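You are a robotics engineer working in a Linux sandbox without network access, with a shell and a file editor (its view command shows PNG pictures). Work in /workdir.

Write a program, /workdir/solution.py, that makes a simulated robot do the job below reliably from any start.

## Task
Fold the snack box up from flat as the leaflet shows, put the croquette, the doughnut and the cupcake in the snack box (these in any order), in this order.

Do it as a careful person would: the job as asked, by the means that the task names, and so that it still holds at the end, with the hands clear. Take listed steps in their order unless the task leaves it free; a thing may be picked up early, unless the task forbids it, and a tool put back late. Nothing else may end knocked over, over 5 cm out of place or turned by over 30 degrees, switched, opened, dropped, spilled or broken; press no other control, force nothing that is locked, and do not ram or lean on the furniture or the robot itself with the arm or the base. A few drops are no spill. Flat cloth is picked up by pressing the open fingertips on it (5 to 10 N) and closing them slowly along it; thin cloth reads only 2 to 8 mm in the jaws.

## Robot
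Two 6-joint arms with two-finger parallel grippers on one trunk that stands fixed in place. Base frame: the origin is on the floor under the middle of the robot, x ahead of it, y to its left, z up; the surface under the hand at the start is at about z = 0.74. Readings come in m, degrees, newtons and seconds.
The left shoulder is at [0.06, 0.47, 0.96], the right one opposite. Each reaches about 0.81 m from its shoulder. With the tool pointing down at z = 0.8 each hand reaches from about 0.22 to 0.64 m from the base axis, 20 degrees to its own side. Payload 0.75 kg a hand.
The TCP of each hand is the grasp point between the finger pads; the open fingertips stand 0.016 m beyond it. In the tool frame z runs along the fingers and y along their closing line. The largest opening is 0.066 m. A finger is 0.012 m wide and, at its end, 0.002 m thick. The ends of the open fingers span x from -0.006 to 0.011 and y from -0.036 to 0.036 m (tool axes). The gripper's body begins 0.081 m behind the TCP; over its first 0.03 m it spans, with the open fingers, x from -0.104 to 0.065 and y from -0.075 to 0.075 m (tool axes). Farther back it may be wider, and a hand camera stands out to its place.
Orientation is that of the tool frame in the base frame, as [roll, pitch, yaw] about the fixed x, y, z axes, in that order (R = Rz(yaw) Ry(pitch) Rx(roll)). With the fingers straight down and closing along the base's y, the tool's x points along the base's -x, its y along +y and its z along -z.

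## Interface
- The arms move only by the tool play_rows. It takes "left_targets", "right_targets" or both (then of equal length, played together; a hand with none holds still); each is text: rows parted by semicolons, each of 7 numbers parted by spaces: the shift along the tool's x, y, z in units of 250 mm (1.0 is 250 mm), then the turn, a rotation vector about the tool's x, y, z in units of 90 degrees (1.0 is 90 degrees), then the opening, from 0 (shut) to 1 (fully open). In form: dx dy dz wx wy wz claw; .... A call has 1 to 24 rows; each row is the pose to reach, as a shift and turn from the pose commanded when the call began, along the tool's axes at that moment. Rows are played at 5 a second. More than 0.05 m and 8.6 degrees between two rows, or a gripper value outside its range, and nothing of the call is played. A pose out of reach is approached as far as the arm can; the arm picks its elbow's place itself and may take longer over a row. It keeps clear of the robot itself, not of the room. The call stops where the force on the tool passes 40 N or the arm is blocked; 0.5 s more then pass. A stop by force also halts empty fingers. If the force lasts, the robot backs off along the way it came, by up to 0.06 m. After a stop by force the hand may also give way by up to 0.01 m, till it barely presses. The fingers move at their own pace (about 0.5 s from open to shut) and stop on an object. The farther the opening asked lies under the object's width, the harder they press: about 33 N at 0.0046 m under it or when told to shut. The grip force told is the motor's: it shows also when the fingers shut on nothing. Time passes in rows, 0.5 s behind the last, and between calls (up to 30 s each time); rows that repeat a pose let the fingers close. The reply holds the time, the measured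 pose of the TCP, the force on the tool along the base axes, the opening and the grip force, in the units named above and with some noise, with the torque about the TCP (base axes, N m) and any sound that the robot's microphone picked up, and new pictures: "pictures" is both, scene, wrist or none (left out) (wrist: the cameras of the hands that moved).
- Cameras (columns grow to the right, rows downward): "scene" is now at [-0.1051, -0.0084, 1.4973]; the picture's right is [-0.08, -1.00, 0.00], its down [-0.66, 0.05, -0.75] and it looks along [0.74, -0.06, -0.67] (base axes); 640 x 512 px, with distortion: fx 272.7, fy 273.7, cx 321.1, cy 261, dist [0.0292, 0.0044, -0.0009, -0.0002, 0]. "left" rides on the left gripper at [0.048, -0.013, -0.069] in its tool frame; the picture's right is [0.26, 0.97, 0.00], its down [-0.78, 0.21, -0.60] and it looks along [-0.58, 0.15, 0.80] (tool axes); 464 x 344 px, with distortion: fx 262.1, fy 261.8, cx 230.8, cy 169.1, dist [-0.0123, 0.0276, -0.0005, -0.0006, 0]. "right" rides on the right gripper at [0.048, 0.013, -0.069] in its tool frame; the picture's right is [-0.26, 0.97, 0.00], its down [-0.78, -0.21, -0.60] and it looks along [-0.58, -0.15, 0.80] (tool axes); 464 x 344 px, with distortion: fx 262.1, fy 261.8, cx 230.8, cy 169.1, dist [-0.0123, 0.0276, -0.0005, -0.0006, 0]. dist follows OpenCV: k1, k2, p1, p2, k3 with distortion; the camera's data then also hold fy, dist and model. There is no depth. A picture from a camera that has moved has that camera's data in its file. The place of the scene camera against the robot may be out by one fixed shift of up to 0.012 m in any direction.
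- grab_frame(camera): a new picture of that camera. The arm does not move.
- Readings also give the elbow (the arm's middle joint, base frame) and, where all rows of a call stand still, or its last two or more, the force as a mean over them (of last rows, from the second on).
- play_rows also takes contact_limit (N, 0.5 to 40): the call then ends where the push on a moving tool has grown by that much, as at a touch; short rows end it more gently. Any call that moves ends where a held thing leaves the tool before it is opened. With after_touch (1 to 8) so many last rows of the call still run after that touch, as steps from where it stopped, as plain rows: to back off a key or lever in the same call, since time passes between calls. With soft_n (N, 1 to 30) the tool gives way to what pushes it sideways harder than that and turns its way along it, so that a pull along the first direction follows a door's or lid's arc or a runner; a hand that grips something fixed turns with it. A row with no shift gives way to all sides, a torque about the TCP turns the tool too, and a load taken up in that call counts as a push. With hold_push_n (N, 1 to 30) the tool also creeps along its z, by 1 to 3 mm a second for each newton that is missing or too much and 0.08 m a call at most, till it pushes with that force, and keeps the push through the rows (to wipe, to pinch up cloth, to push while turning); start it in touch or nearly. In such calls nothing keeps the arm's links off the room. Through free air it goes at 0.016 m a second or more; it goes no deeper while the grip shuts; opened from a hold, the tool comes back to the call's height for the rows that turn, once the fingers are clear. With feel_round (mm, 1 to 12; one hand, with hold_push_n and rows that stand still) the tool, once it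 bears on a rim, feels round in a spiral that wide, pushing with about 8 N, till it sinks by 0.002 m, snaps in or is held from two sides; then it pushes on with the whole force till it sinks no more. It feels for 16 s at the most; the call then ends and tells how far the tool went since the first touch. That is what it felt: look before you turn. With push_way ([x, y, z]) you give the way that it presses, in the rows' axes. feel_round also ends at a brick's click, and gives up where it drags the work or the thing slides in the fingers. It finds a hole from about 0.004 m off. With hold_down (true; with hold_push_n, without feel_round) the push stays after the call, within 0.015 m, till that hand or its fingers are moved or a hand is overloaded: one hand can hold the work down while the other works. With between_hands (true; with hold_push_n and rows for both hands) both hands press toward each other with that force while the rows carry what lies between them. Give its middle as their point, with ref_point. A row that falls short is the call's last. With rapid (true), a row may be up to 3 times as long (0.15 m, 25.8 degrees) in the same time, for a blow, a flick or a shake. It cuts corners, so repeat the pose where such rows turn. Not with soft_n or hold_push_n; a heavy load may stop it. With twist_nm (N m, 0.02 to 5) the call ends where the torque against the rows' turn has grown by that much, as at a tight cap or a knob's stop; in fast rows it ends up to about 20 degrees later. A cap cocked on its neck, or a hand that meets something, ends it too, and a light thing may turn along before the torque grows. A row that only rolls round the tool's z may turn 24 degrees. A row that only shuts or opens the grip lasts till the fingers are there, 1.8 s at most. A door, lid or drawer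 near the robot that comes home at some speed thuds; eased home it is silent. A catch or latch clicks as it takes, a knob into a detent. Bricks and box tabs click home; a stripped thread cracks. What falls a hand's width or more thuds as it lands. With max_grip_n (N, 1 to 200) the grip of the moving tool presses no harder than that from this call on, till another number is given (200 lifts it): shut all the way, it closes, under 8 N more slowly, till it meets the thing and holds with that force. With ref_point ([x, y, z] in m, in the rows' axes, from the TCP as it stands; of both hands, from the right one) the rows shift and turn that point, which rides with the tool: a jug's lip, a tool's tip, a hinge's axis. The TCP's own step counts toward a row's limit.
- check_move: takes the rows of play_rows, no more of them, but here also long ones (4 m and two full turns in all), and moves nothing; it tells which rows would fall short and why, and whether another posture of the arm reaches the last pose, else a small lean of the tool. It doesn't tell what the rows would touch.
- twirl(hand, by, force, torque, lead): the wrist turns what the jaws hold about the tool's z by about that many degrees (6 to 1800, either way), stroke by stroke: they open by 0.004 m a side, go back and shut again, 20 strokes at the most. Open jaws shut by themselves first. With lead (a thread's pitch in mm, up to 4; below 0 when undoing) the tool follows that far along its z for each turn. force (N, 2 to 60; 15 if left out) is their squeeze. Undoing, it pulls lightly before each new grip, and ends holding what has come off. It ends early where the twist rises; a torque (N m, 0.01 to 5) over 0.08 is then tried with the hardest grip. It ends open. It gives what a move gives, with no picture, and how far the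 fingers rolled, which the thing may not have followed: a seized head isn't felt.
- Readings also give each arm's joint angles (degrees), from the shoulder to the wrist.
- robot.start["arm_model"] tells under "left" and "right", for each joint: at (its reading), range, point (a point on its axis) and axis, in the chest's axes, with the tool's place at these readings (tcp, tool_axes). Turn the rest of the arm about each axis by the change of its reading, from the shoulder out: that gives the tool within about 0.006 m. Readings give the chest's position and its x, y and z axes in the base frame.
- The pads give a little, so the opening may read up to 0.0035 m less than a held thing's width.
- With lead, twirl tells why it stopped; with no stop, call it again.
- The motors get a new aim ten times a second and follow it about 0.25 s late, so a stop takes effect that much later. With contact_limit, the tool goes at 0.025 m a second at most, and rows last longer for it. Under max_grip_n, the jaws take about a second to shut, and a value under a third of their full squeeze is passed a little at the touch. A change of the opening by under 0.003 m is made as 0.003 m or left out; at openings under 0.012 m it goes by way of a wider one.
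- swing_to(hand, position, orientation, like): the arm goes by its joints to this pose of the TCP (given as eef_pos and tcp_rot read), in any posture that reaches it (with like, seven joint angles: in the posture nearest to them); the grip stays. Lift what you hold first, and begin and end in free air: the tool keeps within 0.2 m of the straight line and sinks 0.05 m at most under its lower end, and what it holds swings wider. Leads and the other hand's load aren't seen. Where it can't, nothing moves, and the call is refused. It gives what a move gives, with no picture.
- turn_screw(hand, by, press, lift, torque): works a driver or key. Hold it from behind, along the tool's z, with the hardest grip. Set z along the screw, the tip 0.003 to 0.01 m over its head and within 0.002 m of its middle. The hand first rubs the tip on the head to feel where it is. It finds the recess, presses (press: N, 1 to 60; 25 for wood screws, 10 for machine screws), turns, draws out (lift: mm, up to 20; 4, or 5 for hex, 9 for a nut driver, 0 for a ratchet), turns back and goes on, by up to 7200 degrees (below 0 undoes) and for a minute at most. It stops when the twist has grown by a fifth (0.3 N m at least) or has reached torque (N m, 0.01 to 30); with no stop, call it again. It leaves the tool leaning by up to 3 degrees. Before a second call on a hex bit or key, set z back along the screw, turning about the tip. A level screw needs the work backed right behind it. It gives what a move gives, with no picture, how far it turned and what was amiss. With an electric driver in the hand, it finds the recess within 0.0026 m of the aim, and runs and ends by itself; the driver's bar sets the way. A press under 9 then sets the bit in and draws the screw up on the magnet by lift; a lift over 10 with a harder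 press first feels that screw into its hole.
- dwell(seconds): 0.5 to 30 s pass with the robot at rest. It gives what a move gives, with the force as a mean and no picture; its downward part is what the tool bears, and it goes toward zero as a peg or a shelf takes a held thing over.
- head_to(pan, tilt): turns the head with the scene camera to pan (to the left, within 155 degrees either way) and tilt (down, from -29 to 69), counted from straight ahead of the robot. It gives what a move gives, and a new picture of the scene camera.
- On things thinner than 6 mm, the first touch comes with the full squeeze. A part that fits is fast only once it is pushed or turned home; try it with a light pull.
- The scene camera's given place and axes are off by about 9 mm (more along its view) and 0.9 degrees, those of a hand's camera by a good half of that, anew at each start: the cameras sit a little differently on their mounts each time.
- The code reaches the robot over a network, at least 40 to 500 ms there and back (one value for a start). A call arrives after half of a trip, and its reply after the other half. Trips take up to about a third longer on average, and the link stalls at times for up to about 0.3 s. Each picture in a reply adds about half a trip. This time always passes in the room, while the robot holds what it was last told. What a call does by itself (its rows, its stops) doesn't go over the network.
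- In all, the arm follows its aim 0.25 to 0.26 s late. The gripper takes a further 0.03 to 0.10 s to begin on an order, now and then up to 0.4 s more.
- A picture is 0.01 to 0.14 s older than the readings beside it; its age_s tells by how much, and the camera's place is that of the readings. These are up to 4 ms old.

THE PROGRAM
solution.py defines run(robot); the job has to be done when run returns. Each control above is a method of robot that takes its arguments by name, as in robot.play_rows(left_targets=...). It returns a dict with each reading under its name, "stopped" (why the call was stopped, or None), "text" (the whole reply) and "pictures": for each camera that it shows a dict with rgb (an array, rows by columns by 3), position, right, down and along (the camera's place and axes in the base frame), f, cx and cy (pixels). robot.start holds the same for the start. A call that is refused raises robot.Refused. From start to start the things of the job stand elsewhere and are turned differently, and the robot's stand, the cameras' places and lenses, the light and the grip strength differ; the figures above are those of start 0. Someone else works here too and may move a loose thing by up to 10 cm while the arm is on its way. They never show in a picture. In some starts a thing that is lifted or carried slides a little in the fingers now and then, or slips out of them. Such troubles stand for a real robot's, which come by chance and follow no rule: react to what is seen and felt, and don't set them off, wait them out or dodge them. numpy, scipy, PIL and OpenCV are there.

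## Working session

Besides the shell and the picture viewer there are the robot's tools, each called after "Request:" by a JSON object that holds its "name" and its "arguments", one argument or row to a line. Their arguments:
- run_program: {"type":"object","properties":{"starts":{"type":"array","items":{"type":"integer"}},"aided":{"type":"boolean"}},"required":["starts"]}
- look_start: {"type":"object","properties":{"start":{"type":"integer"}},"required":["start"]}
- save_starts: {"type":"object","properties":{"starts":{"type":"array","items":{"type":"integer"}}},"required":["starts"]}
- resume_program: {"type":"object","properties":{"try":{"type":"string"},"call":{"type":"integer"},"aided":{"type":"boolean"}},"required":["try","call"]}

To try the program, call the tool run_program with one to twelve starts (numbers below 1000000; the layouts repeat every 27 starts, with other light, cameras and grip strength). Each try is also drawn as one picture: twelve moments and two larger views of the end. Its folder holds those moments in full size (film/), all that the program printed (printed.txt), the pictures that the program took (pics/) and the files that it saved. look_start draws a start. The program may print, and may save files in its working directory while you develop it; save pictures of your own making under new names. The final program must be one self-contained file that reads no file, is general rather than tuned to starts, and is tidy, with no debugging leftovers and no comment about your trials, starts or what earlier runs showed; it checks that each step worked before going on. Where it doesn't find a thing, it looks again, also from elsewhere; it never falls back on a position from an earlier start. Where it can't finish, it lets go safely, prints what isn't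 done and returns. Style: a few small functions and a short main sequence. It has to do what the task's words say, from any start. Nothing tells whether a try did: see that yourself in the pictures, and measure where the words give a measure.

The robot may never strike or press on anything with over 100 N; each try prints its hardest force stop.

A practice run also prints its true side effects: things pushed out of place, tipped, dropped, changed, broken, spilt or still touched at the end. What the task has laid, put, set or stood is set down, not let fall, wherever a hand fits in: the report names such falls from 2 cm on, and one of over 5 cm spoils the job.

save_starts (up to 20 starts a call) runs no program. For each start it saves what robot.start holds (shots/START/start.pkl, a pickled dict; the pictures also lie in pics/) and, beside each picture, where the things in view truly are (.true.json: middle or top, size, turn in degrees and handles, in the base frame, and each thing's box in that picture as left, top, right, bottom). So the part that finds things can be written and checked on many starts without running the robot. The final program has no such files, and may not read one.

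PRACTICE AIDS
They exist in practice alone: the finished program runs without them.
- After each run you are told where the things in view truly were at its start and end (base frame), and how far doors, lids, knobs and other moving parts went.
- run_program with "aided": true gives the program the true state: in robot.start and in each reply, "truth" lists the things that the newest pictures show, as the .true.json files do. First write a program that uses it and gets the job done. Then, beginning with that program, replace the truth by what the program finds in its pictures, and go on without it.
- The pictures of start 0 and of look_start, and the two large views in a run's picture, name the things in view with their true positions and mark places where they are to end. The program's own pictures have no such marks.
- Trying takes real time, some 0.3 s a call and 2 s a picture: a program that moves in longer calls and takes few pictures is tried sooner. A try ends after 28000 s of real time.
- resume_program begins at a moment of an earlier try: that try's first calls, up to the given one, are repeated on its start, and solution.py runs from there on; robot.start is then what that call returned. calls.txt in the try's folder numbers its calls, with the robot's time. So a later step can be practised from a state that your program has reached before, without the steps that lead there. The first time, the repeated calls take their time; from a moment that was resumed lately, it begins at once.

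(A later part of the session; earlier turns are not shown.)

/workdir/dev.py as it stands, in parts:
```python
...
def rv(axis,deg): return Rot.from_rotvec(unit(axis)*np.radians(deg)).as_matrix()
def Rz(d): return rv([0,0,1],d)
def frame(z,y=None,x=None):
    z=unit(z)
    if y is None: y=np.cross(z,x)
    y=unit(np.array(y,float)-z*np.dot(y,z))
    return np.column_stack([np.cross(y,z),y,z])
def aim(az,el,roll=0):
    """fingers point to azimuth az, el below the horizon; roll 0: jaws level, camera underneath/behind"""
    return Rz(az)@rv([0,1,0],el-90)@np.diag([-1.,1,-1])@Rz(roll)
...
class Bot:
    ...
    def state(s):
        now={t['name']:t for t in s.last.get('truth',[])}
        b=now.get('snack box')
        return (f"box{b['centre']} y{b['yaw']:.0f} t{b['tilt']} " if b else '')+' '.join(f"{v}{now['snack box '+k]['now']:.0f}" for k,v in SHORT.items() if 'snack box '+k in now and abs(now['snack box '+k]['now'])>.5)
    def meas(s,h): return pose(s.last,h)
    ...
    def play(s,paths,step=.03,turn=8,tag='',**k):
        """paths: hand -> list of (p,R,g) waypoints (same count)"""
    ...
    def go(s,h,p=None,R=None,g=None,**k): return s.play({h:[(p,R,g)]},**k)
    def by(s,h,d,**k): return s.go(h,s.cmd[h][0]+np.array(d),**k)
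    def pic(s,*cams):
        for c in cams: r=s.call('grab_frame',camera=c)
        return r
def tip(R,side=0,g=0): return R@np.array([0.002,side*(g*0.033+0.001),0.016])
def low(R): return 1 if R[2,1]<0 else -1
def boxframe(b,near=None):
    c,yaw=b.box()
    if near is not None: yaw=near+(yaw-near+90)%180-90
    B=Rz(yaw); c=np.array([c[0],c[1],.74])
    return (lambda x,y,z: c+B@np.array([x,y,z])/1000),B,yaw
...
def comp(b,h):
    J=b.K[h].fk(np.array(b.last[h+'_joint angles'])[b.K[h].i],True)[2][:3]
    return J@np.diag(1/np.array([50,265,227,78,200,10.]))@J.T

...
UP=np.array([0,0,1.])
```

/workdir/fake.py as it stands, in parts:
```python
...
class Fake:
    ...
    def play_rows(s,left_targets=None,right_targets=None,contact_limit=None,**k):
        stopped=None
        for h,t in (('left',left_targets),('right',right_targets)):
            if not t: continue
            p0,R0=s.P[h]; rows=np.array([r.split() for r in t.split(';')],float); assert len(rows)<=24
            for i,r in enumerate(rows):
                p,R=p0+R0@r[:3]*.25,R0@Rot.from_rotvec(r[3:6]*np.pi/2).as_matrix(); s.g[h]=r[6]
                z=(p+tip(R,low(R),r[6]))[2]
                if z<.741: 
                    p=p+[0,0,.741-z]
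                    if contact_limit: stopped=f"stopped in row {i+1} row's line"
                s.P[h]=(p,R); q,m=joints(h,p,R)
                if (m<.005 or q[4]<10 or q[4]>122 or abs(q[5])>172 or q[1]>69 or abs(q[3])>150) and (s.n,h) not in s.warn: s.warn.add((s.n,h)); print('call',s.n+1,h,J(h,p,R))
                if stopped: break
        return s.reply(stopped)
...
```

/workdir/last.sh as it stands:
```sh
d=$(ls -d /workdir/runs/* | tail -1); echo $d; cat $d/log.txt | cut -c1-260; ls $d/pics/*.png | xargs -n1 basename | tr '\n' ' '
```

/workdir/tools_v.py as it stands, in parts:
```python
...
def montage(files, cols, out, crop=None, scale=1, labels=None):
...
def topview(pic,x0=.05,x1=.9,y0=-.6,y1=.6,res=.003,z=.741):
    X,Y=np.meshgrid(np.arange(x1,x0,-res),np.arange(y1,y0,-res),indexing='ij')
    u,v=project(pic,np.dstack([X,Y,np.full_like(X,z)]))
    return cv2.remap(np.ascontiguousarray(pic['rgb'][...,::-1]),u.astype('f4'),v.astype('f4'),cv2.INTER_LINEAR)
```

Request:
{"name": "run_program", "arguments": {
  "starts": [14],
  "aided": true
}}

```text
start 14: the program crashed; ended at 29 s after 17 calls; force stops 0; side effects: none; picture: runs/018_start14/film.png
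truly, at the start (base frame, m): snack box middle [0.412, 0.004, 0.741], turned -131.0 degrees; croquette middle [0.527, -0.312, 0.759], turned -81.0 degrees; snack box inside top [0.415, 0.001, 0.743], turned -131.0 degrees; doughnut middle [0.443, -0.325, 0.756], turned -81.0 degrees; cupcake middle [0.356, -0.339, 0.763], turned -81.0 degrees; snack box right front ear middle [0.263, -0.031, 0.741], turned to 0.0 degrees (shut 90.0, open 0.0); snack box front wall middle [0.344, 0.063, 0.741], turned to 0.0 degrees (shut 90.0, open 0.0); snack box right outer wall middle [0.331, -0.088, 0.741], turned to 0.0 degrees (shut 90.0, open 0.0); snack box right wall top middle [0.313, -0.109, 0.741], turned to 0.0 degrees (shut 90.0, open 0.0); cake tray middle [0.443, -0.325, 0.746], turned -81.0 degrees; snack box right inner wall middle [0.295, -0.129, 0.741], turned to 0.0 degrees (shut 90.0, open 0.0); snack box left front ear middle [0.427, 0.156, 0.741], turned to 0.0 degrees (shut 90.0, open 0.0); snack box right back ear middle [0.397, -0.149, 0.741], turned to 0.0 degrees (shut 90.0, open 0.0); snack box back wall middle [0.48, -0.056, 0.741], turned to 0.0 degrees (shut 90.0, open 0.0); snack box left outer wall middle [0.493, 0.095, 0.741], turned to 0.0 degrees (shut 90.0, open 0.0); snack box left wall top middle [0.511, 0.116, 0.741], turned to 0.0 degrees (shut 90.0, open 0.0)
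truly, at the end (base frame, m): snack box middle [0.41, 0.003, 0.741], turned -132.0 degrees; croquette middle [0.527, -0.312, 0.759], turned -81.0 degrees; snack box inside top [0.413, 0.0, 0.743], turned -132.0 degrees; doughnut middle [0.443, -0.325, 0.756], turned -81.0 degrees; cupcake middle [0.356, -0.339, 0.763], turned -81.0 degrees; snack box back wall middle [0.477, -0.058, 0.742], turned to 0.3 degrees (shut 90.0, open 0.0); snack box front wall middle [0.343, 0.063, 0.742], turned to 0.3 degrees (shut 90.0, open 0.0); snack box right outer wall middle [0.328, -0.088, 0.742], turned to 0.4 degrees (shut 90.0, open 0.0); snack box right back ear middle [0.393, -0.149, 0.742], turned to 0.2 degrees (shut 90.0, open 0.0); snack box right front ear middle [0.26, -0.03, 0.742], turned to 0.0 degrees (shut 90.0, open 0.0); snack box right wall top middle [0.309, -0.109, 0.742], turned to -0.0 degrees (shut 90.0, open 0.0); snack box left outer wall middle [0.492, 0.093, 0.742], turned to 0.0 degrees (shut 90.0, open 0.0); snack box left front ear middle [0.427, 0.155, 0.742], turned to 0.1 degrees (shut 90.0, open 0.0); snack box left back ear middle [0.56, 0.035, 0.742], turned to 0.1 degrees (shut 90.0, open 0.0); snack box right inner wall middle [0.291, -0.128, 0.742], turned to -0.0 degrees (shut 90.0, open 0.0); snack box left wall top middle [0.511, 0.114, 0.742], turned to -0.0 degrees (shut 90.0, open 0.0)
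truly, parts that move: snack box right front ear turns from 90 (shut) to 0 (open) degrees: 0 at the start, 0 to 0 on the way, 0 at the end; snack box front wall turns from 90 (shut) to 0 (open) degrees: 0 at the start, 0 to 0.3 on the way, 0.3 at the end; snack box right outer wall turns from 90 (shut) to 0 (open) degrees: 0 at the start, 0 to 0.4 on the way, 0.4 at the end; snack box right wall top turns from 90 (shut) to 0 (open) degrees: 0 at the start, 0 to 0 on the way, -0 at the end; snack box right inner wall turns from 90 (shut) to 0 (open) degrees: 0 at the start, 0 to 0 on the way, -0 at the end; snack box left front ear turns from 90 (shut) to 0 (open) degrees: 0 at the start, 0 to 0.1 on the way, 0.1 at the end; snack box right back ear turns from 90 (shut) to 0 (open) degrees: 0 at the start, 0 to 0.2 on the way, 0.2 at the end; snack box back wall turns from 90 (shut) to 0 (open) degrees: 0 at the start, 0 to 0.3 on the way, 0.3 at the end
out of reach
```

```bash
cd /workdir; ./last.sh
```

```text
/workdir/runs/018_start14
#1  l:[249 348 980] e[-1 -2  1] F[ 1 -2  1] o66 r:[ 332 -252  953] e[ 3 -2  3] F[0 1 2] o0 | box[0.412, 0.004, 0.741] y-131 t0  
#3  l:[249 349 980] e[-1 -1  0] F[ 1 -1  1] o66 r:[422 -30 779] e[ 1 -8 -4] F[-4 -3  2] o0 | box[0.412, 0.004, 0.741] y-131 t0  
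#4 touch l:[249 349 980] e[-1 -1  0] F[0 1 0] o66 r:[424 -26 751] e[ 3 -4  0] F[1 2 1] o0 | box[0.413, 0.006, 0.741] y-131 t0  stopped in row 2 (right hand): touch
#5  l:[342  71 785] e[0 0 3] F[-2  4  2] o66 r:[423 -26 752] e[ 3 -4  0] F[ 2  2 -1] o0 | box[0.413, 0.006, 0.741] y-131 t0  
#6 touch el80 l:[343  70 763] e[ 1 -1  0] F[-2  1  2] o66 r:[423 -26 752] e[ 3 -4  0] F[-1 -1  0] o0 | box[0.413, 0.006, 0.741] y-131 t0  stopped in row 2 (left hand): touch
#7 press l:[343  70 763] e[ 1 -1  0] F[0 1 0] o66 r:[422 -27 750] e[12 14 32] F[ 1  2 17] o0 | box[0.413, 0.006, 0.741] y-131 t0  
#8 slide l:[347  63 762] e[-7  3  2] F[-9 11  9] o66 r:[422 -27 750] e[13 14 33] F[ 3  4 17] o0 | box[0.413, 0.006, 0.741] y-131 t0  
#9 lift l:[371  60 788] e[ -4   4 -11] F[ 0  0 -1] o66 r:[422 -26 751] e[36 -4 34] F[ 3 -6 20] o0 | box[0.414, 0.006, 0.741] y-132 t0  
#10 off l:[351  80 783] e[ 3  0 -6] F[ 2 -2 -2] o66 r:[420 -30 753] e[-2 -3  3] F[-3 -4  2] o0 | box[0.411, 0.005, 0.741] y-132 t0  
#11  l:[334  78 794] e[1 0 3] F[-1  3  2] o66 r:[422 -29 754] e[ 0 -3  4] F[-4 -2  2] o0 | box[0.411, 0.005, 0.741] y-132 t0  
#12 touch el60 l:[335  76 771] e[ 1 -1  0] F[1 0 2] o66 r:[422 -29 754] e[ 0 -3  4] F[1 1 0] o0 | box[0.411, 0.005, 0.741] y-132 t0  stopped in row 2 (left hand): touch
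#13 press l:[335  76 771] e[ 1 -1  0] F[-1  2  0] o66 r:[419 -31 750] e[10 12 29] F[ 4  4 12] o0 | box[0.411, 0.005, 0.741] y-132 t0  
#14 slide l:[342  67 771] e[-4  0  2] F[-9 11 11] o66 r:[420 -34 750] e[14 11 33] F[ 3  3 15] o0 | box[0.412, 0.003, 0.741] y-132 t0  
#15 lift l:[366  63 797] e[ -2   3 -11] F[-1  1 -2] o66 r:[421 -33 751] e[36 -6 33] F[ 4 -5 17] o0 | box[0.413, 0.003, 0.741] y-132 t0  
#16 off l:[347  83 792] e[ 3  0 -6] F[ 2 -2 -2] o66 r:[416 -33 755] e[-3 -2  5] F[-4 -2  2] o0 | box[0.41, 0.003, 0.741] y-132 t0  
#17  l:[334  79 803] e[14  4  8] F[ 2 -3 -2] o66 r:[417 -32 756] e[-2 -2  6] F[-4 -2  2] o0 | box[0.41, 0.003, 0.741] y-132 t0  
      ["left hand out of reach, approached as far as the arm can: row 3 (row 3: the arm can't take that pose from this posture; short by 0.009 m and 8.0 degrees)"]
000_left.png 000_right.png 000_scene.png 002_scene.png 010_left.png 010_right.png 018_left.png 018_right.png 
```

```bash
cd /workdir; python3 -c "
from tools_v import *
montage(['runs/018_start14/pics/010_left.png','runs/018_start14/pics/010_right.png'],2,'v/a.png',scale=1.5)"; cat runs/010_start14/log.txt | cut -c1-200 | head -40; cat runs/007_start6/log.txt | cut -c1-200 | head -40
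```

```text
#1  l:[249 348 980] e[-1 -2  1] F[ 1 -2  1] o66 r:[ 332 -252  953] e[ 3 -2  3] F[0 1 2] o0 | box[0.412, 0.004, 0.741] y-131 t0  
#3  r:[436 -47 781] e[ 1 -6 -3] F[-2 -3  2] o0 | box[0.412, 0.004, 0.741] y-131 t0  
#4 touch r:[438 -45 759] e[ 3 -4  0] F[0 1 0] o0 | box[0.413, 0.005, 0.741] y-131 t0  stopped in row 2 (right hand): touch
#5 hold r:[443 -39 758] e[ 8  2 -1] F[-5 -5 15] o0 | box[0.418, 0.01, 0.741] y-131 t0  
#6  l:[353  86 825] e[2 2 3] F[-2  3  0] o66 | box[0.418, 0.01, 0.741] y-131 t0  
#7  l:[356  81 789] e[ 5 -3  7] F[ 1 -1  1] o66 | box[0.418, 0.01, 0.741] y-131 t0  
#8 touch el80 l:[356  81 763] e[ 5 -3  0] F[-2  1  1] o66 | box[0.418, 0.011, 0.741] y-131 t0  stopped in row 2 (left hand): touch
#9 slide l:[367  62 762] e[-11   1   3] F[-14  14   8] o66 | box[0.43, 0.002, 0.742] y-129 t0  
#10 arc14 l:[367  61 762] e[-11   1  -8] F[-10  10   1] o66 | box[0.43, 0.001, 0.742] y-129 t0  
#11 arc22 l:[367  61 765] e[-13   2 -12] F[-8  9 -1] o66 | box[0.431, 0.001, 0.742] y-129 t0 F2 
#12 arc30 l:[368  60 768] e[-14   3 -15] F[-10   8  -1] o66 | box[0.431, 0.001, 0.743] y-128 t1 F3 B1 
#13 arc45 l:[372  55 779] e[-16   3 -14] F[-11  10  -1] o66 | box[0.436, -0.003, 0.746] y-128 t4 F6 B4 
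#14  l:[364  72 826] e[ 6 -2 -5] F[ 2 -3  0] o66 | box[0.437, -0.003, 0.741] y-128 t0 B1 
#15  l:[366  69 799] e[ 8 -4  8] F[ 1 -1  2] o66 | box[0.437, -0.003, 0.741] y-128 t0 B1 
#16 touch el60 l:[365  70 771] e[ 7 -3  0] F[ 0 -1  3] o66 | box[0.437, -0.003, 0.741] y-128 t0 B1 stopped in row 2 (left hand): touch
#17 slide l:[377  48 770] e[-9 -4  3] F[-16  17  18] o66 | box[0.448, -0.014, 0.741] y-125 t0 B1 lbe1 rbe1 ro1 
#18 arc14 l:[376  48 770] e[-10  -3  -8] F[-8  6  0] o66 | box[0.448, -0.014, 0.741] y-125 t0 B1 lbe1 rbe1 
#19 arc22 l:[377  48 771] e[-11  -2 -14] F[-7  4 -2] o66 | box[0.448, -0.013, 0.741] y-125 t0 F1 B1 lbe1 rbe1 
#20 arc30 l:[377  47 773] e[-14  -1 -18] F[-8  4 -2] o66 | box[0.448, -0.013, 0.742] y-125 t0 F4 B1 lbe1 rbe1 
#21 arc45 l:[377  46 776] e[-20   3 -25] F[-11   9  -2] o66 | box[0.449, -0.013, 0.742] y-125 t0 F7 B1 lbe1 rbe1 
#22  l:[381  55 819] e[ 21  -9 -17] F[ 2 -4 -1] o66 | box[0.451, -0.014, 0.741] y-126 t0 B1 rbe1 ro1 
      ['left hand out of reach, approached as far as the arm can: row 2 (row 2: joint 6 at its end (1 is at the shoulder); short by 0.018 m and 6.0 degrees)']
#1  l:[349 377 950] e[-1 -3  0] F[ 1 -1  1] o66 r:[ 334 -151  954] e[ 4 -1  4] F[1 0 2] o0 | box[0.392, 0.104, 0.741] y-93 t0  
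#3  l:[349 377 950] e[-1 -3  0] F[1 0 0] o66 r:[389  52 782] e[ 3 -6 -3] F[-3 -4  0] o0 | box[0.392, 0.104, 0.741] y-93 t0  
#4 touch l:[349 377 950] e[-1 -3  0] F[-1  0  0] o66 r:[391  55 760] e[ 4 -4  0] F[0 2 2] o0 | box[0.393, 0.106, 0.741] y-93 t0  stopped in row 2 (right hand): touch
#5 hold l:[349 378 949] e[-1 -2 -1] F[0 0 0] o66 r:[394  60 759] e[ 7  1 -1] F[-4 -8 13] o0 | box[0.396, 0.111, 0.741] y-93 t0  
#6  l:[400 315 876] e[-5 -5  1] F[-2  0  0] o66 r:[394  60 759] e[ 8  2 -1] F[-3 -6 12] o0 | box[0.396, 0.112, 0.741] y-93 t0  
#7  l:[406 314 804] e[ 1 -6  4] F[0 0 1] o66 r:[394  60 759] e[ 8  2 -1] F[-4 -6 12] o0 | box[0.397, 0.112, 0.741] y-93 t0  
#8 touch l:[404 316 773] e[-2 -5  0] F[-1  0  4] o65 r:[395  60 759] e[ 8  2 -1] F[-3 -7 13] o0 | box[0.397, 0.112, 0.741] y-93 t0  stopped in row 2 (left hand): touch
#9 slide l:[404 315 773] e[-1  2  0] F[-3  6  6] o66 r:[395  60 759] e[ 8  2 -1] F[-4 -6 12] o0 | box[0.397, 0.112, 0.741] y-93 t0  
#10 slide l:[403 300 774] e[-2 -5  1] F[-1  3  0] o66 r:[395  61 759] e[ 8  2 -1] F[-3 -6 12] o0 | box[0.397, 0.112, 0.741] y-93 t0  
#11 slide l:[406 300 773] e[1 3 0] F[0 5 4] o66 r:[395  61 759] e[ 8  2 -1] F[-3 -6 12] o0 | box[0.397, 0.112, 0.741] y-93 t0  
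#12 slide l:[408 299 774] e[ 5 10  0] F[-1 10  7] o66 r:[395  61 759] e[ 8  2 -1] F[-5 -7 13] o0 | box[0.397, 0.112, 0.741] y-93 t0  
#13 slide l:[410 299 774] e[ 7 18  0] F[-4 14  9] o66 r:[395  60 759] e[ 8  2 -1] F[-4 -8 13] o0 | box[0.397, 0.112, 0.741] y-94 t0  
#14 slide l:[413 296 774] e[10 23  0] F[-2 16  7] o66 r:[396  60 759] e[ 9  2 -1] F[-4 -8 12] o0 | box[0.398, 0.11, 0.741] y-94 t0  
#17 lift l:[414 294 774] e[11 25 -7] F[ 2 14 -2] o66 r:[396  60 759] e[10  1 -1] F[ -4 -10  15] o0 | box[0.398, 0.107, 0.741] y-94 t0 lo1 
#18 lift l:[412 284 783] e[10 19 -6] F[ 1 11 -2] o66 r:[398  58 759] e[11  0  0] F[-1 -4 10] o0 | box[0.399, 0.099, 0.741] y-94 t0 lt5 li5 
#19 lift l:[413 280 792] e[10 19 -6] F[ 2 12  0] o66 r:[399  58 759] e[12  0  0] F[-2 -6 11] o0 | box[0.399, 0.097, 0.741] y-94 t0 lt10 li10 
#20 lift l:[413 275 801] e[11 18 -5] F[ 0 12  2] o66 r:[399  58 759] e[12  0 -1] F[-3 -6 13] o0 | box[0.399, 0.097, 0.741] y-94 t0 lt14 li17 
#21 lift l:[412 266 812] e[10 13 -2] F[2 6 3] o66 r:[399  58 759] e[12  0 -1] F[-3 -6 13] o0 | box[0.399, 0.097, 0.741] y-94 t0 lt15 li35 
#22 lift l:[399 245 817] e[-3 -4 -4] F[ 0  0 -3] o66 r:[399  59 759] e[12  0 -1] F[-2 -6 12] o0 | box[0.399, 0.097, 0.741] y-94 t0 lt-2 li14 
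#23 lift l:[398 243 824] e[-3 -2 -6] F[-1  0 -3] o66 r:[399  59 759] e[12  0 -1] F[-3 -7 14] o0 | box[0.399, 0.097, 0.741] y-94 t0 lt-2 li14 
#24 lift l:[398 240 832] e[-3 -1 -6] F[-1  1 -2] o66 r:[399  59 759] e[12  0 -1] F[-2 -6 14] o0 | box[0.399, 0.097, 0.741] y-94 t0 lt-2 li14 
```

View /workdir/v/a.png

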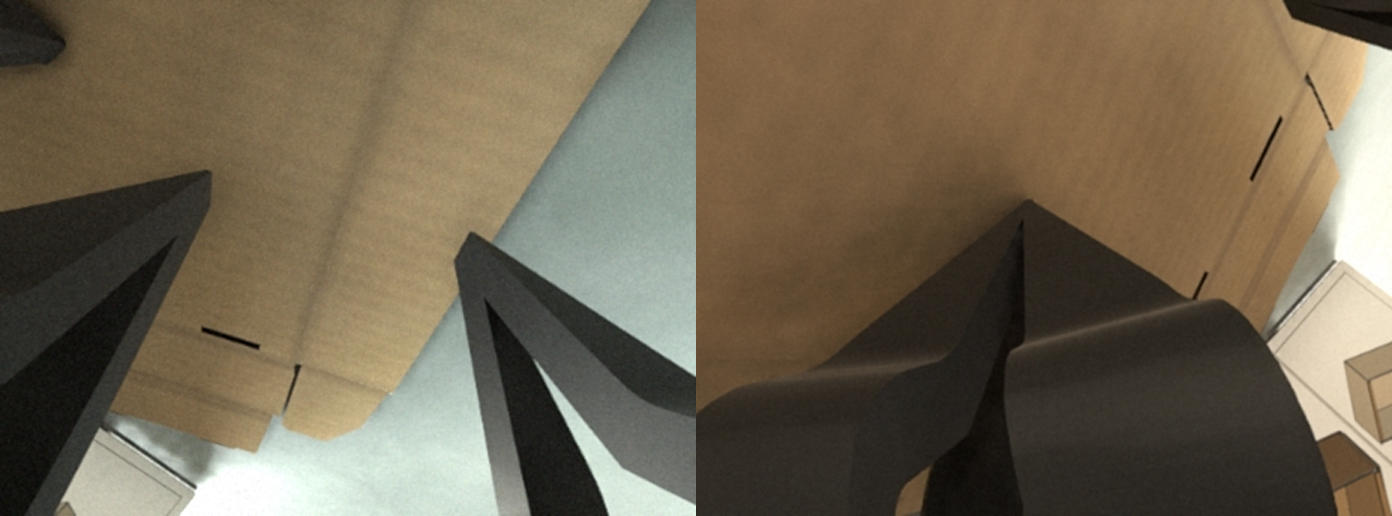

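```bash
cd /workdir; for r in 012 014 015; do echo == $r; cat runs/${r}_start14/log.txt | sed -e 's/stopped in row.*//' -e 's/box\[//' | cut -c1-130 | sed -n '5,24p'; done
```

```text
== 012
== 014
#6  l:[340  73 830] e[1 3 3] F[-1  3  1] o66 r:[440 -23 746] e[12  8 -2] F[-7 -8 26] o0 | 0.412, 0.004, 0.741] y-131 t0  
#7  l:[344  68 794] e[ 5 -2  7] F[1 0 2] o66 r:[440 -23 746] e[12  8 -2] F[-8 -9 25] o0 | 0.412, 0.004, 0.741] y-131 t0  
#8 touch l:[344  68 767] e[ 5 -2  0] F[0 2 4] o66 r:[441 -23 746] e[12  8 -2] F[-8 -9 26] o0 | 0.412, 0.004, 0.741] y-131 t0  
#9 slide l:[346  63 767] e[-8  6  0] F[-14  18  16] o66 r:[443 -24 746] e[15  7 -2] F[-3 -6 25] o0 | 0.415, 0.003, 0.741] y-131 t0
#10 push l:[347  62 767] e[-7  5  0] F[-12  17  15] o66 r:[444 -24 746] e[16  7 -2] F[-5 -9 25] o0 | 0.415, 0.003, 0.741] y-131 t0
#11 up l:[347  62 768] e[ -7   5 -12] F[-8 10  0] o66 r:[444 -24 746] e[16  7 -2] F[-6 -8 25] o0 | 0.416, 0.003, 0.741] y-131 t0 F
#12 up l:[350  58 775] e[ -4   1 -16] F[-13  11   0] o66 r:[448 -25 746] e[20  6 -2] F[-2 -6 23] o0 | 0.419, 0.002, 0.741] y-130 t
#13 up l:[388  28 805] e[ 33 -29   2] F[-3  3  1] o66 r:[448 -25 746] e[20  6 -2] F[-7 -9 27] o0 | 0.419, 0.002, 0.741] y-130 t0 l
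#14 off l:[355  60 797] e[ 39 -30  -6] F[ 2 -4 -1] o66 r:[448 -24 746] e[20  6 -2] F[-6 -9 27] o0 | 0.419, 0.002, 0.741] y-130 t0 
#15  l:[344  67 782] e[ 3 -3 11] F[ 0 -1  1] o66 | 0.419, 0.002, 0.741] y-130 t0 lo1 
#16  l:[341  69 773] e[ 4 -3 12] F[ 0 -1  2] o66 | 0.419, 0.002, 0.741] y-130 t0 lo1 
#17  l:[341  70 771] e[ 4 -3 12] F[ 2 -1  1] o66 | 0.419, 0.002, 0.741] y-130 t0 lo1 
#18  l:[353  57 780] e[-3  0  8] F[-2  3  1] o66 | 0.419, 0.002, 0.741] y-130 t0 lo1 
#19  l:[355  57 772] e[-4  0  8] F[-1  2  1] o66 | 0.419, 0.002, 0.741] y-130 t0 lo1 
#20 -100 l:[358  54 780] e[-6  3 -5] F[ 0 -1 -3] o66 | 0.419, 0.002, 0.741] y-130 t0 lo1 
#21  l:[364  50 788] e[-6  2 -1] F[-1  2 -1] o66 | 0.419, 0.002, 0.741] y-130 t0 lo1 
#22 -85 l:[370  42 798] e[-5  1  3] F[-2  3 -1] o66 | 0.419, 0.002, 0.741] y-130 t0 lo1 
#23  l:[377  39 800] e[-3  0  9] F[-3  3  1] o66 | 0.419, 0.002, 0.741] y-130 t0 lo1 
#24 -70 l:[383  31 807] e[-3 -1  8] F[-2  3  1] o66 | 0.419, 0.002, 0.741] y-130 t0 lo1 
#25  l:[386  32 799] e[-4  1  8] F[-2  3  2] o66 | 0.419, 0.002, 0.741] y-130 t0 lo1 
== 015
```

```bash
cd /workdir; for r in 011 013 014 015; do echo == $r; ls runs/${r}_start14 | tr '\n' ' '; grep -E "F[0-9]+( |$)" runs/${r}_start14/log.txt | sed -e 's/stopped in row.*//' -e 's/r:\[.*|//' -e 's/box\[//' | cut -c1-150 | head -14; done
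```

```text
== 011
calls.txt film film.png log.txt pic002.pkl pic003.pkl pic006.pkl pic008.pkl pic012.pkl pic013.pkl pic014.pkl pic023.pkl pic024.pkl pic038.pkl pic039.pkl pics printed.txt rec.pkl solution.py #16 up l:[345  61 772] e[-11   3 -12] F[-6  5 -1] o66 | 0.419, 0.002, 0.741] y-130 t0 F2 
#17 up l:[345  61 772] e[-13   4 -17] F[-6  3 -4] o66 | 0.419, 0.002, 0.741] y-130 t0 F3 
#18 up l:[358  59 784] e[ -2   3 -11] F[-1  1 -2] o66 | 0.419, 0.002, 0.741] y-130 t0 F1 
#19 up l:[358  58 790] e[ -3   4 -11] F[-1  0 -1] o66 | 0.419, 0.002, 0.741] y-130 t0 F1 
#20 up l:[360  55 796] e[ -3   2 -12] F[-1  0 -3] o66 | 0.419, 0.002, 0.741] y-130 t0 F1 
#21 up l:[361  54 802] e[ -3   2 -12] F[ 0  0 -3] o66 | 0.419, 0.002, 0.741] y-130 t0 F1 
#22 up l:[362  52 808] e[ -4   1 -11] F[ 0 -1 -1] o66 | 0.419, 0.002, 0.741] y-130 t0 F1 
#25 up l:[368  48 815] e[-3  1 -9] F[-1  1 -1] o66 | 0.419, 0.002, 0.741] y-130 t0 F1 
#26 up l:[372  43 822] e[-3  0 -5] F[-1  1 -1] o66 | 0.419, 0.002, 0.741] y-130 t0 F1 
#27 up l:[377  38 829] e[-2 -1 -2] F[-2  3  0] o66 | 0.419, 0.002, 0.741] y-130 t0 F1 
#28 up l:[382  34 836] e[-2 -1  0] F[-3  3  2] o66 | 0.419, 0.002, 0.741] y-130 t0 F1 
#29 up l:[387  30 840] e[-2 -1  1] F[-3  3  1] o66 | 0.419, 0.002, 0.741] y-130 t0 F1 
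#30 up l:[391  27 844] e[-2  0  1] F[-2  3  1] o66 | 0.419, 0.002, 0.741] y-130 t0 F1 
#31 in l:[396  21 843] e[-3  0  0] F[-3  5  1] o66 | 0.419, 0.002, 0.741] y-130 t0 F1 
== 013
calls.txt film film.png log.txt pic002.pkl pic003.pkl pic006.pkl pic008.pkl pic018.pkl pic019.pkl pic031.pkl pic032.pkl pics printed.txt rec.pkl solution.py #13 up l:[348  72 770] e[-10   4 -11] F[-6  5 -2] o66 | 0.421, 0.013, 0.741] y-131 t0 F2 
#14 up l:[348  71 772] e[-13   6 -15] F[-6  5 -3] o66 | 0.421, 0.013, 0.741] y-131 t0 F4 
#15 up l:[349  70 774] e[-15   7 -19] F[-6  6 -4] o66 | 0.421, 0.013, 0.741] y-131 t0 F6 
== 014
calls.txt film film.png log.txt pic002.pkl pic034.pkl pic035.pkl pic038.pkl pic039.pkl pics printed.txt rec.pkl solution.py #11 up l:[347  62 768] e[ -7   5 -12] F[-8 10  0] o66  0.416, 0.003, 0.741] y-131 t0 F1 
#12 up l:[350  58 775] e[ -4   1 -16] F[-13  11   0] o66  0.419, 0.002, 0.741] y-130 t0 F8 lo1 
== 015
calls.txt film film.png log.txt pic002.pkl pics printed.txt rec.pkl solution.py 
```

```bash
cd /workdir
cat > solution.py <<'E'
import sys; sys.path.insert(0,'/workdir')
from dev import *
def ang(b,n='front wall'): return b.T['snack box '+n]['now']
def run(robot):
    b=Bot(robot); b.both=True; out=open('out.txt','w')
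    b.play({'left':[([.25,.35,.98],aim(-50,70),1)],'right':[([.33,-.25,.95],aim(60,60),0)]})
    b.pic('scene')
    W,B,yaw=boxframe(b,-135)
    RH=aim(100,60,90)
    b.go('right',W(10,15,30)-tip(RH),RH); b.by('right',[0,0,-.045],contact_limit=5,tag='touch')
    for el,N in [(84,18),(62,18)]:
        W,B,yaw=boxframe(b,-135)
        R=aim(yaw+90,el,-90); side=low(R)
        b.play({'left':[(W(0,-135,60)-tip(R,side,1),R,1),(W(0,-127,20)-tip(R,side,1),R,1)]})
        b.by('left',[0,0,-.035],contact_limit=5,tag=f'touch el{el}')
        n=B@[0,1,0]; C=comp(b,'left'); CH=comp(b,'right'); h0=b.meas('right')[0]
        b.play({'left':[(None,None,None)]*2,'right':[(h0+CH@(-28*UP),None,None)]*2},tag='press')
        h0=b.meas('right')[0]; H=h0+CH@(-28*UP-4*n)
        b.play({'left':[(b.meas('left')[0]+n*.018+C@(-2*UP),None,None)],'right':[(H,None,None)]},tag='slide',step=.008)
        p0=b.meas('left')[0]; print('el',el,file=out)
        for i in range(22):
            F=np.array(b.last['left_force']); p=b.meas('left')[0]
            print(f"dz{(p-p0)[2]*1e3:.1f} dn{(p-p0)@n*1e3:.1f} a{ang(b):.1f} edge{48.4*np.sin(np.radians(ang(b))):.1f} N{-F@n:.0f} Fz{F[2]:.1f} H{b.last['right_force'][2]:.0f} t{b.T['snack box']['tilt']}",file=out,flush=True)
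            if -F@n<5 and i>1: break
            b.play({'left':[(b.cmd['left'][0]+UP*.004+n*np.clip((N+F@n)*.0006,-.002,.004),None,None)]*2,'right':[(H,None,None)]*2},tag='up')
        b.play({'left':[(b.meas('left')[0]-n*.03,None,None)],'right':[(h0,None,None)]},tag='off')
        print('after',ang(b),file=out,flush=True)
        if ang(b)>8: break
    b.pic('scene')
E
python3 fake.py 14
```

```text
fake ok
```

Request:
{"name": "run_program", "arguments": {
  "starts": [14],
  "aided": true
}}

```text
start 14: the program ran to its end; ended at 32 s after 24 calls; force stops 0; side effects: none; picture: runs/019_start14/film.png
truly, at the start (base frame, m): snack box middle [0.412, 0.004, 0.741], turned -131.0 degrees; croquette middle [0.527, -0.312, 0.759], turned -81.0 degrees; snack box inside top [0.415, 0.001, 0.743], turned -131.0 degrees; doughnut middle [0.443, -0.325, 0.756], turned -81.0 degrees; cupcake middle [0.356, -0.339, 0.763], turned -81.0 degrees; snack box right front ear middle [0.263, -0.031, 0.741], turned to 0.0 degrees (shut 90.0, open 0.0); snack box front wall middle [0.344, 0.063, 0.741], turned to 0.0 degrees (shut 90.0, open 0.0); snack box right outer wall middle [0.331, -0.088, 0.741], turned to 0.0 degrees (shut 90.0, open 0.0); snack box right wall top middle [0.313, -0.109, 0.741], turned to 0.0 degrees (shut 90.0, open 0.0); cake tray middle [0.443, -0.325, 0.746], turned -81.0 degrees; snack box right inner wall middle [0.295, -0.129, 0.741], turned to 0.0 degrees (shut 90.0, open 0.0); snack box left front ear middle [0.427, 0.156, 0.741], turned to 0.0 degrees (shut 90.0, open 0.0); snack box right back ear middle [0.397, -0.149, 0.741], turned to 0.0 degrees (shut 90.0, open 0.0); snack box back wall middle [0.48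, -0.056, 0.741], turned to 0.0 degrees (shut 90.0, open 0.0); snack box left outer wall middle [0.493, 0.095, 0.741], turned to 0.0 degrees (shut 90.0, open 0.0); snack box left wall top middle [0.511, 0.116, 0.741], turned to 0.0 degrees (shut 90.0, open 0.0)
truly, at the end (base frame, m): snack box middle [0.412, 0.005, 0.741], turned -131.0 degrees; croquette middle [0.527, -0.312, 0.759], turned -81.0 degrees; snack box inside top [0.415, 0.003, 0.743], turned -131.0 degrees; doughnut middle [0.443, -0.325, 0.756], turned -81.0 degrees; cupcake middle [0.356, -0.339, 0.763], turned -81.0 degrees; snack box front wall middle [0.345, 0.064, 0.751], turned to 22.2 degrees (shut 90.0, open 0.0); snack box back wall middle [0.48, -0.054, 0.742], turned to 0.0 degrees (shut 90.0, open 0.0); snack box right outer wall middle [0.331, -0.087, 0.742], turned to 0.0 degrees (shut 90.0, open 0.0); snack box right back ear middle [0.397, -0.147, 0.742], turned to 0.0 degrees (shut 90.0, open 0.0); snack box right front ear middle [0.264, -0.03, 0.75], turned to 0.0 degrees (shut 90.0, open 0.0); snack box right wall top middle [0.313, -0.107, 0.742], turned to -0.0 degrees (shut 90.0, open 0.0); snack box left front ear middle [0.428, 0.157, 0.75], turned to 0.0 degrees (shut 90.0, open 0.0); snack box left outer wall middle [0.493, 0.097, 0.742], turned to 0.0 degrees (shut 90.0, open 0.0); snack box left back ear middle [0.561, 0.04, 0.742], turned to 0.0 degrees (shut 90.0, open 0.0); snack box right inner wall middle [0.296, -0.127, 0.742], turned to -0.0 degrees (shut 90.0, open 0.0); snack box left wall top middle [0.511, 0.118, 0.742], turned to -0.0 degrees (shut 90.0, open 0.0)
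truly, parts that move: snack box right front ear turns from 90 (shut) to 0 (open) degrees: 0 at the start, 0 to 0 on the way, 0 at the end; snack box front wall turns from 90 (shut) to 0 (open) degrees: 0 at the start, 0 to 41 on the way, 22.2 at the end; snack box right outer wall turns from 90 (shut) to 0 (open) degrees: 0 at the start, 0 to 0 on the way, 0 at the end; snack box right wall top turns from 90 (shut) to 0 (open) degrees: 0 at the start, 0 to 0 on the way, -0 at the end; snack box right inner wall turns from 90 (shut) to 0 (open) degrees: 0 at the start, 0 to 0 on the way, -0 at the end; snack box left front ear turns from 90 (shut) to 0 (open) degrees: 0 at the start, 0 to 0 on the way, 0 at the end; snack box right back ear turns from 90 (shut) to 0 (open) degrees: 0 at the start, 0 to 0 on the way, 0 at the end; snack box back wall turns from 90 (shut) to 0 (open) degrees: 0 at the start, 0 to 0 on the way, 0 at the end
```

```bash
cd /workdir; cat $(ls -d runs/* | tail -1)/out.txt
```

```text
el 84
dz0.0 dn0.0 a-0.0 edge-0.0 N15 Fz7.9 H33 t0
dz-0.2 dn0.1 a-0.0 edge-0.0 N13 Fz2.3 H33 t0
dz0.0 dn0.3 a0.5 edge0.4 N14 Fz1.1 H33 t0
dz2.0 dn0.5 a3.1 edge2.6 N15 Fz0.1 H32 t0
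dz4.3 dn0.7 a6.1 edge5.1 N17 Fz0.4 H32 t0
dz5.7 dn1.2 a8.1 edge6.8 N16 Fz-1.0 H33 t0
dz7.3 dn1.5 a10.2 edge8.6 N17 Fz-2.8 H32 t0
dz8.7 dn1.6 a11.6 edge9.7 N15 Fz-3.7 H33 t0
dz10.6 dn2.1 a14.2 edge11.9 N15 Fz-3.6 H32 t0
dz13.0 dn3.0 a17.4 edge14.5 N14 Fz-4.1 H31 t0
dz16.0 dn4.2 a21.5 edge17.7 N15 Fz-2.8 H31 t0
dz19.5 dn5.6 a25.8 edge21.1 N16 Fz-2.0 H30 t0
dz22.4 dn7.1 a29.7 edge24.0 N14 Fz-2.1 H31 t0
dz30.4 dn12.4 a41.0 edge31.8 N13 Fz1.2 H32 t0
dz42.9 dn27.2 a22.2 edge18.3 N0 Fz-1.6 H31 t0
after 22.2
```

```bash
cd /workdir
python3 - <<'E'
from tools_v import *
import pickle,json
ims=[];lab=[]
for s in range(27):
    st=pickle.load(open(f'shots/{s}/start.pkl','rb')); pic=st['pictures']['scene']
    im=topview(pic,.1,.9,-.6,.65,.005)
    def px(x,y): return (int((.65-y)/.005),int((.9-x)/.005))
    for sy in(.47,-.47): cv2.circle(im,px(.06,sy),int(.59/.005),(0,255,0),1)
    cv2.line(im,px(.38,.02),px(.38,-.02),(0,0,255),1);cv2.line(im,px(.36,0),px(.40,0),(0,0,255),1)
    ims.append(im);lab.append(s)
montage(ims,6,'v/a.png',labels=lab)
E
```

```text
(no output)
```

View /workdir/v/a.png

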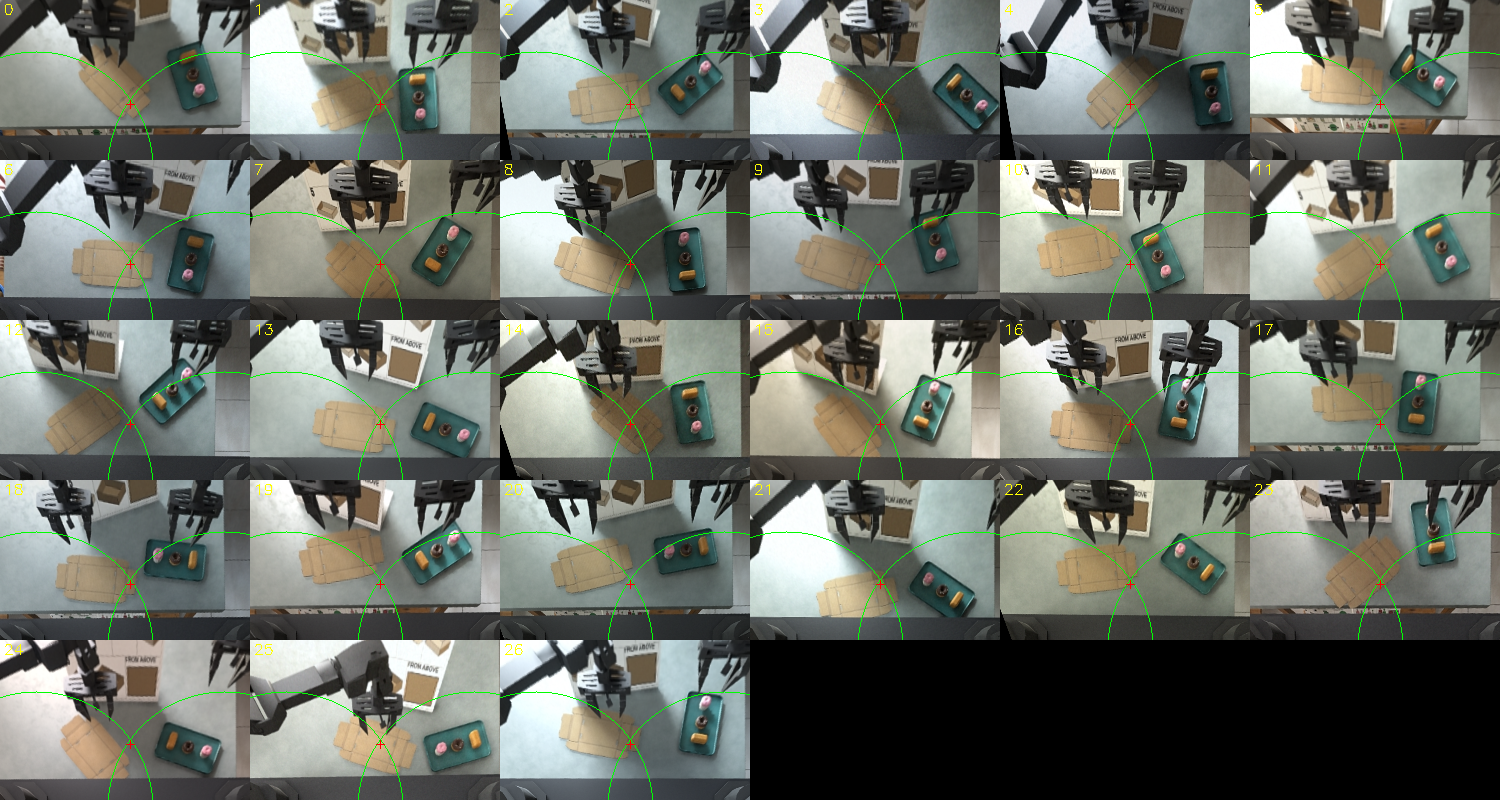

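```bash
cd /workdir
cat > prim.py <<'E'
from dev import *
X,Y=np.array([1.,0,0]),np.array([0,1.,0])
OTHER={'left':'right','right':'left'}; SIDE={'left':1,'right':-1}
def down(bulge,*tilts):
    """fingers down, camera mount toward bulge; each (direction,deg) swings the fingertips that way"""
    R=frame(-UP,x=-np.array(bulge))
    for d,a in tilts: R=rv(np.cross(-UP,d),a)@R
    return R
def ftip(R,g=0,out=None):
    s=0 if out is None else np.sign(R[:,1]@out)
    return R@[0.002,s*g*.033,.016]
def box(b):
    """centre on the table, u (to the left along the box), v (away from the robot)"""
    c,yaw=b.box(); yaw=(yaw+180)%180
    u=Rz(yaw)@X; return np.array([c[0],c[1],.74]),u,np.cross(u,UP)
def two(b,h,path,**k):
    return b.play({h:path,OTHER[h]:[(None,None,None)]*len(path)},**k)
def F(b,h): return np.array(b.last[h+'_force'])
def touch(b,h,d=.04): return b.by(h,-UP*d,contact_limit=5,tag='touch')
def press(b,h,n,side=np.zeros(3)):
    for _ in range(3):
        e=-n*UP+side+F(b,h)
        if np.linalg.norm(e)<4: break
        two(b,h,[(b.cmd[h][0]+.85*comp(b,h)@e,None,None)]*2,tag='press')
def relax(b,h,d=np.zeros(3)):
    p=b.meas(h)[0]; b.play({h:[(p,None,None),(p+d,None,None)]},tag='relax')
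def hook(b,h,n,N,L,rise,out):
    """fingertip on the table outside an edge; returns the tip pose at the edge"""
    e=np.cross(UP,n); p0=b.meas(h)[0]
    two(b,h,[(p0+n*.016+comp(b,h)@(3*n-2*UP),None,None)],step=.008,tag='slide')
    p0=None
    for i in range(30):
        f=F(b,h); p=b.meas(h)[0]; C=comp(b,h)
        if p0 is None and -f@n>N-3: p0=p
        dz=0 if p0 is None else p[2]-p0[2]
        th=np.arcsin(np.clip(dz/L,0,.95)); a=n*np.cos(th)-UP*np.sin(th); t=n*np.sin(th)+UP*np.cos(th)
        print(f"dz{dz*1e3:.1f} N{-f@a:.0f} Fz{f[2]:.1f} Fe{f@e:.0f} H{F(b,OTHER[h]).round()} {b.state()}",file=out,flush=True)
        if dz>rise or (p0 is not None and -f@a<N*.3): break
        d=.7*C@(np.clip(N+f@a,-4,6)*a+.4*(f@e)*e)
        d+=t*(.005 if p0 is not None else 0)+(.5*(f[2]-5)*C@UP if p0 is None else 0)
        two(b,h,[(b.cmd[h][0]+d,None,None)]*2,tag='up')
    return p0
def servo2(b,h,p,n=3,tol=.0015,**k):
    for _ in range(n):
        e=p-b.meas(h)[0]
        if np.linalg.norm(e)<tol: break
        two(b,h,[(b.cmd[h][0]+e,None,None)]*2,tag='servo',**k)
E
cat > solution.py <<'E'
import sys; sys.path.insert(0,'/workdir')
from prim import *
def wall(b,s,out,over=110):
    c,u,v=box(b); o=s*v; n=-o
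    RH=aim(80,50,90); R=down(u,(n,12),(-u,22))
    b.play({'left':[(c+o*.128+u*.025+UP*.08-ftip(R,1,o),R,1),(c+o*.128+u*.025+UP*.02-ftip(R,1,o),R,1)],
            'right':[(c-u*.01+n*.015+UP*.08-ftip(RH),RH,0),(c-u*.01+n*.015+UP*.025-ftip(RH),RH,0)]})
    touch(b,'right'); touch(b,'left'); press(b,'right',28,3*o)
    p0=hook(b,'left',n,16,.0484,.03,out)
    p=b.meas('left')[0]; hinge=p0+n*.0484
    two(b,'left',[(p+o*.012,None,None),(p0+o*.006+UP*.008,None,None)],tag='back')
    print('rest',b.state(),file=out)
    C=comp(b,'left'); path=[]
    for th in np.radians([25,40,55,70,85,100,over]):
        r=o*np.cos(th)+UP*np.sin(th); t=n*np.sin(th)+UP*np.cos(th)
        q=hinge+.0484*r-UP*.012 if th<1.4 else hinge+.037*r-t*.0015
        path.append((q+C@(7*n+2*t),None,None))
    two(b,'left',path,tag='sweep',step=.012); print('swept',(b.meas('left')[0]-q).round(4),F(b,'left'),b.state(),file=out)
    servo2(b,'left',q); print('servo',(b.meas('left')[0]-q).round(4),F(b,'left'),b.state(),file=out)
    b.pic('scene')
    two(b,'left',[(q+o*.035,None,None),(q+o*.035+UP*.06,None,None)],tag='away')
    relax(b,'right',UP*.08); print('done',b.state(),file=out,flush=True)
def run(robot):
    b=Bot(robot); b.both=True; out=open('out.txt','w')
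    b.play({'left':[([.3,.3,.95],down(Y),1)],'right':[([.33,-.2,.95],aim(70,55,90),0)]})
    b.pic('scene')
    wall(b,-1,out); wall(b,1,out)
    b.pic('scene','left')
E
python3 fake.py 6
```

```text
call 3 left [ 52  21 128  37   8 106] spare287
call 5 left [ 52  25 128  56   6  86] spare287
call 6 left [ 52  25 128  56   6  86] spare287
call 7 left [ 52  25 128  56   6  86] spare287
call 8 left [ 52  25 128  56   6  86] spare287
call 9 left [ 51  25 127  54   7  87] spare283
call 10 left [ 46  26 124  52   9  86] spare272Traceback (most recent call last):
  File "/workdir/fake.py", line 37, in <module>
    runpy.run_path('/workdir/solution.py')['run'](Fake(int(sys.argv[1]))); print('fake ok')
    ~~~~~~~~~~~~~~~~~~~~~~~~~~~~~~~~~~~~~~~~~~~~~^^^^^^^^^^^^^^^^^^^^^^^^
  File "/workdir/solution.py", line 27, in run
    wall(b,-1,out); wall(b,1,out)
    ~~~~^^^^^^^^^^
  File "/workdir/solution.py", line 10, in wall
    p=b.meas('left')[0]; hinge=p0+n*.0484
                               ~~^~~~~~~~
TypeError: unsupported operand type(s) for +: 'NoneType' and 'float'
```

```bash
cd /workdir; python3 - <<'E'
s=open('solution.py').read()
s=s.replace("R=down(u,(n,12),(-u,22))","R=down(u,(n,12),(-u,8 if s<0 else 18))")
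s=s.replace("hinge=p0+n*.0484","hinge=p0+n*.0484+u*.02")
s=s.replace("(p0+o*.006+UP*.008,None,None)","(p0+o*.006+UP*.008+u*.02,None,None)")
open('solution.py','w').write(s)
s=open('prim.py').read()
s=s.replace("    return p0\n","    return p0 if p0 is not None else b.meas(h)[0]\n")
open('prim.py','w').write(s)
s=open('fake.py').read()
s=s.replace("(s.n,h) not in s.warn: s.warn.add((s.n,h))","(s.n//12,h) not in s.warn: s.warn.add((s.n//12,h))")
open('fake.py','w').write(s)
E
python3 fake.py 6 2>&1 | tail -12
cat > o.sh <<'E'
d=$(ls -d /workdir/runs/* | tail -1); echo $d; cat $d/out.txt | sed -e 's/box\[/[/' | cut -c1-170; grep -A0 -E "reach|stopped in row [0-9]+ \(.*\): the" $d/log.txt | cut -c1-260 | head -${1:-4}; ls $d/pics/*.png | xargs -n1 basename | tr '\n' ' '
E
chmod +x o.sh
```

```text
call 84 left [ 98   5 119  17  39 172] spare247
call 85 left [ 111   10  118   12   32 -173] spare243
fake ok
```

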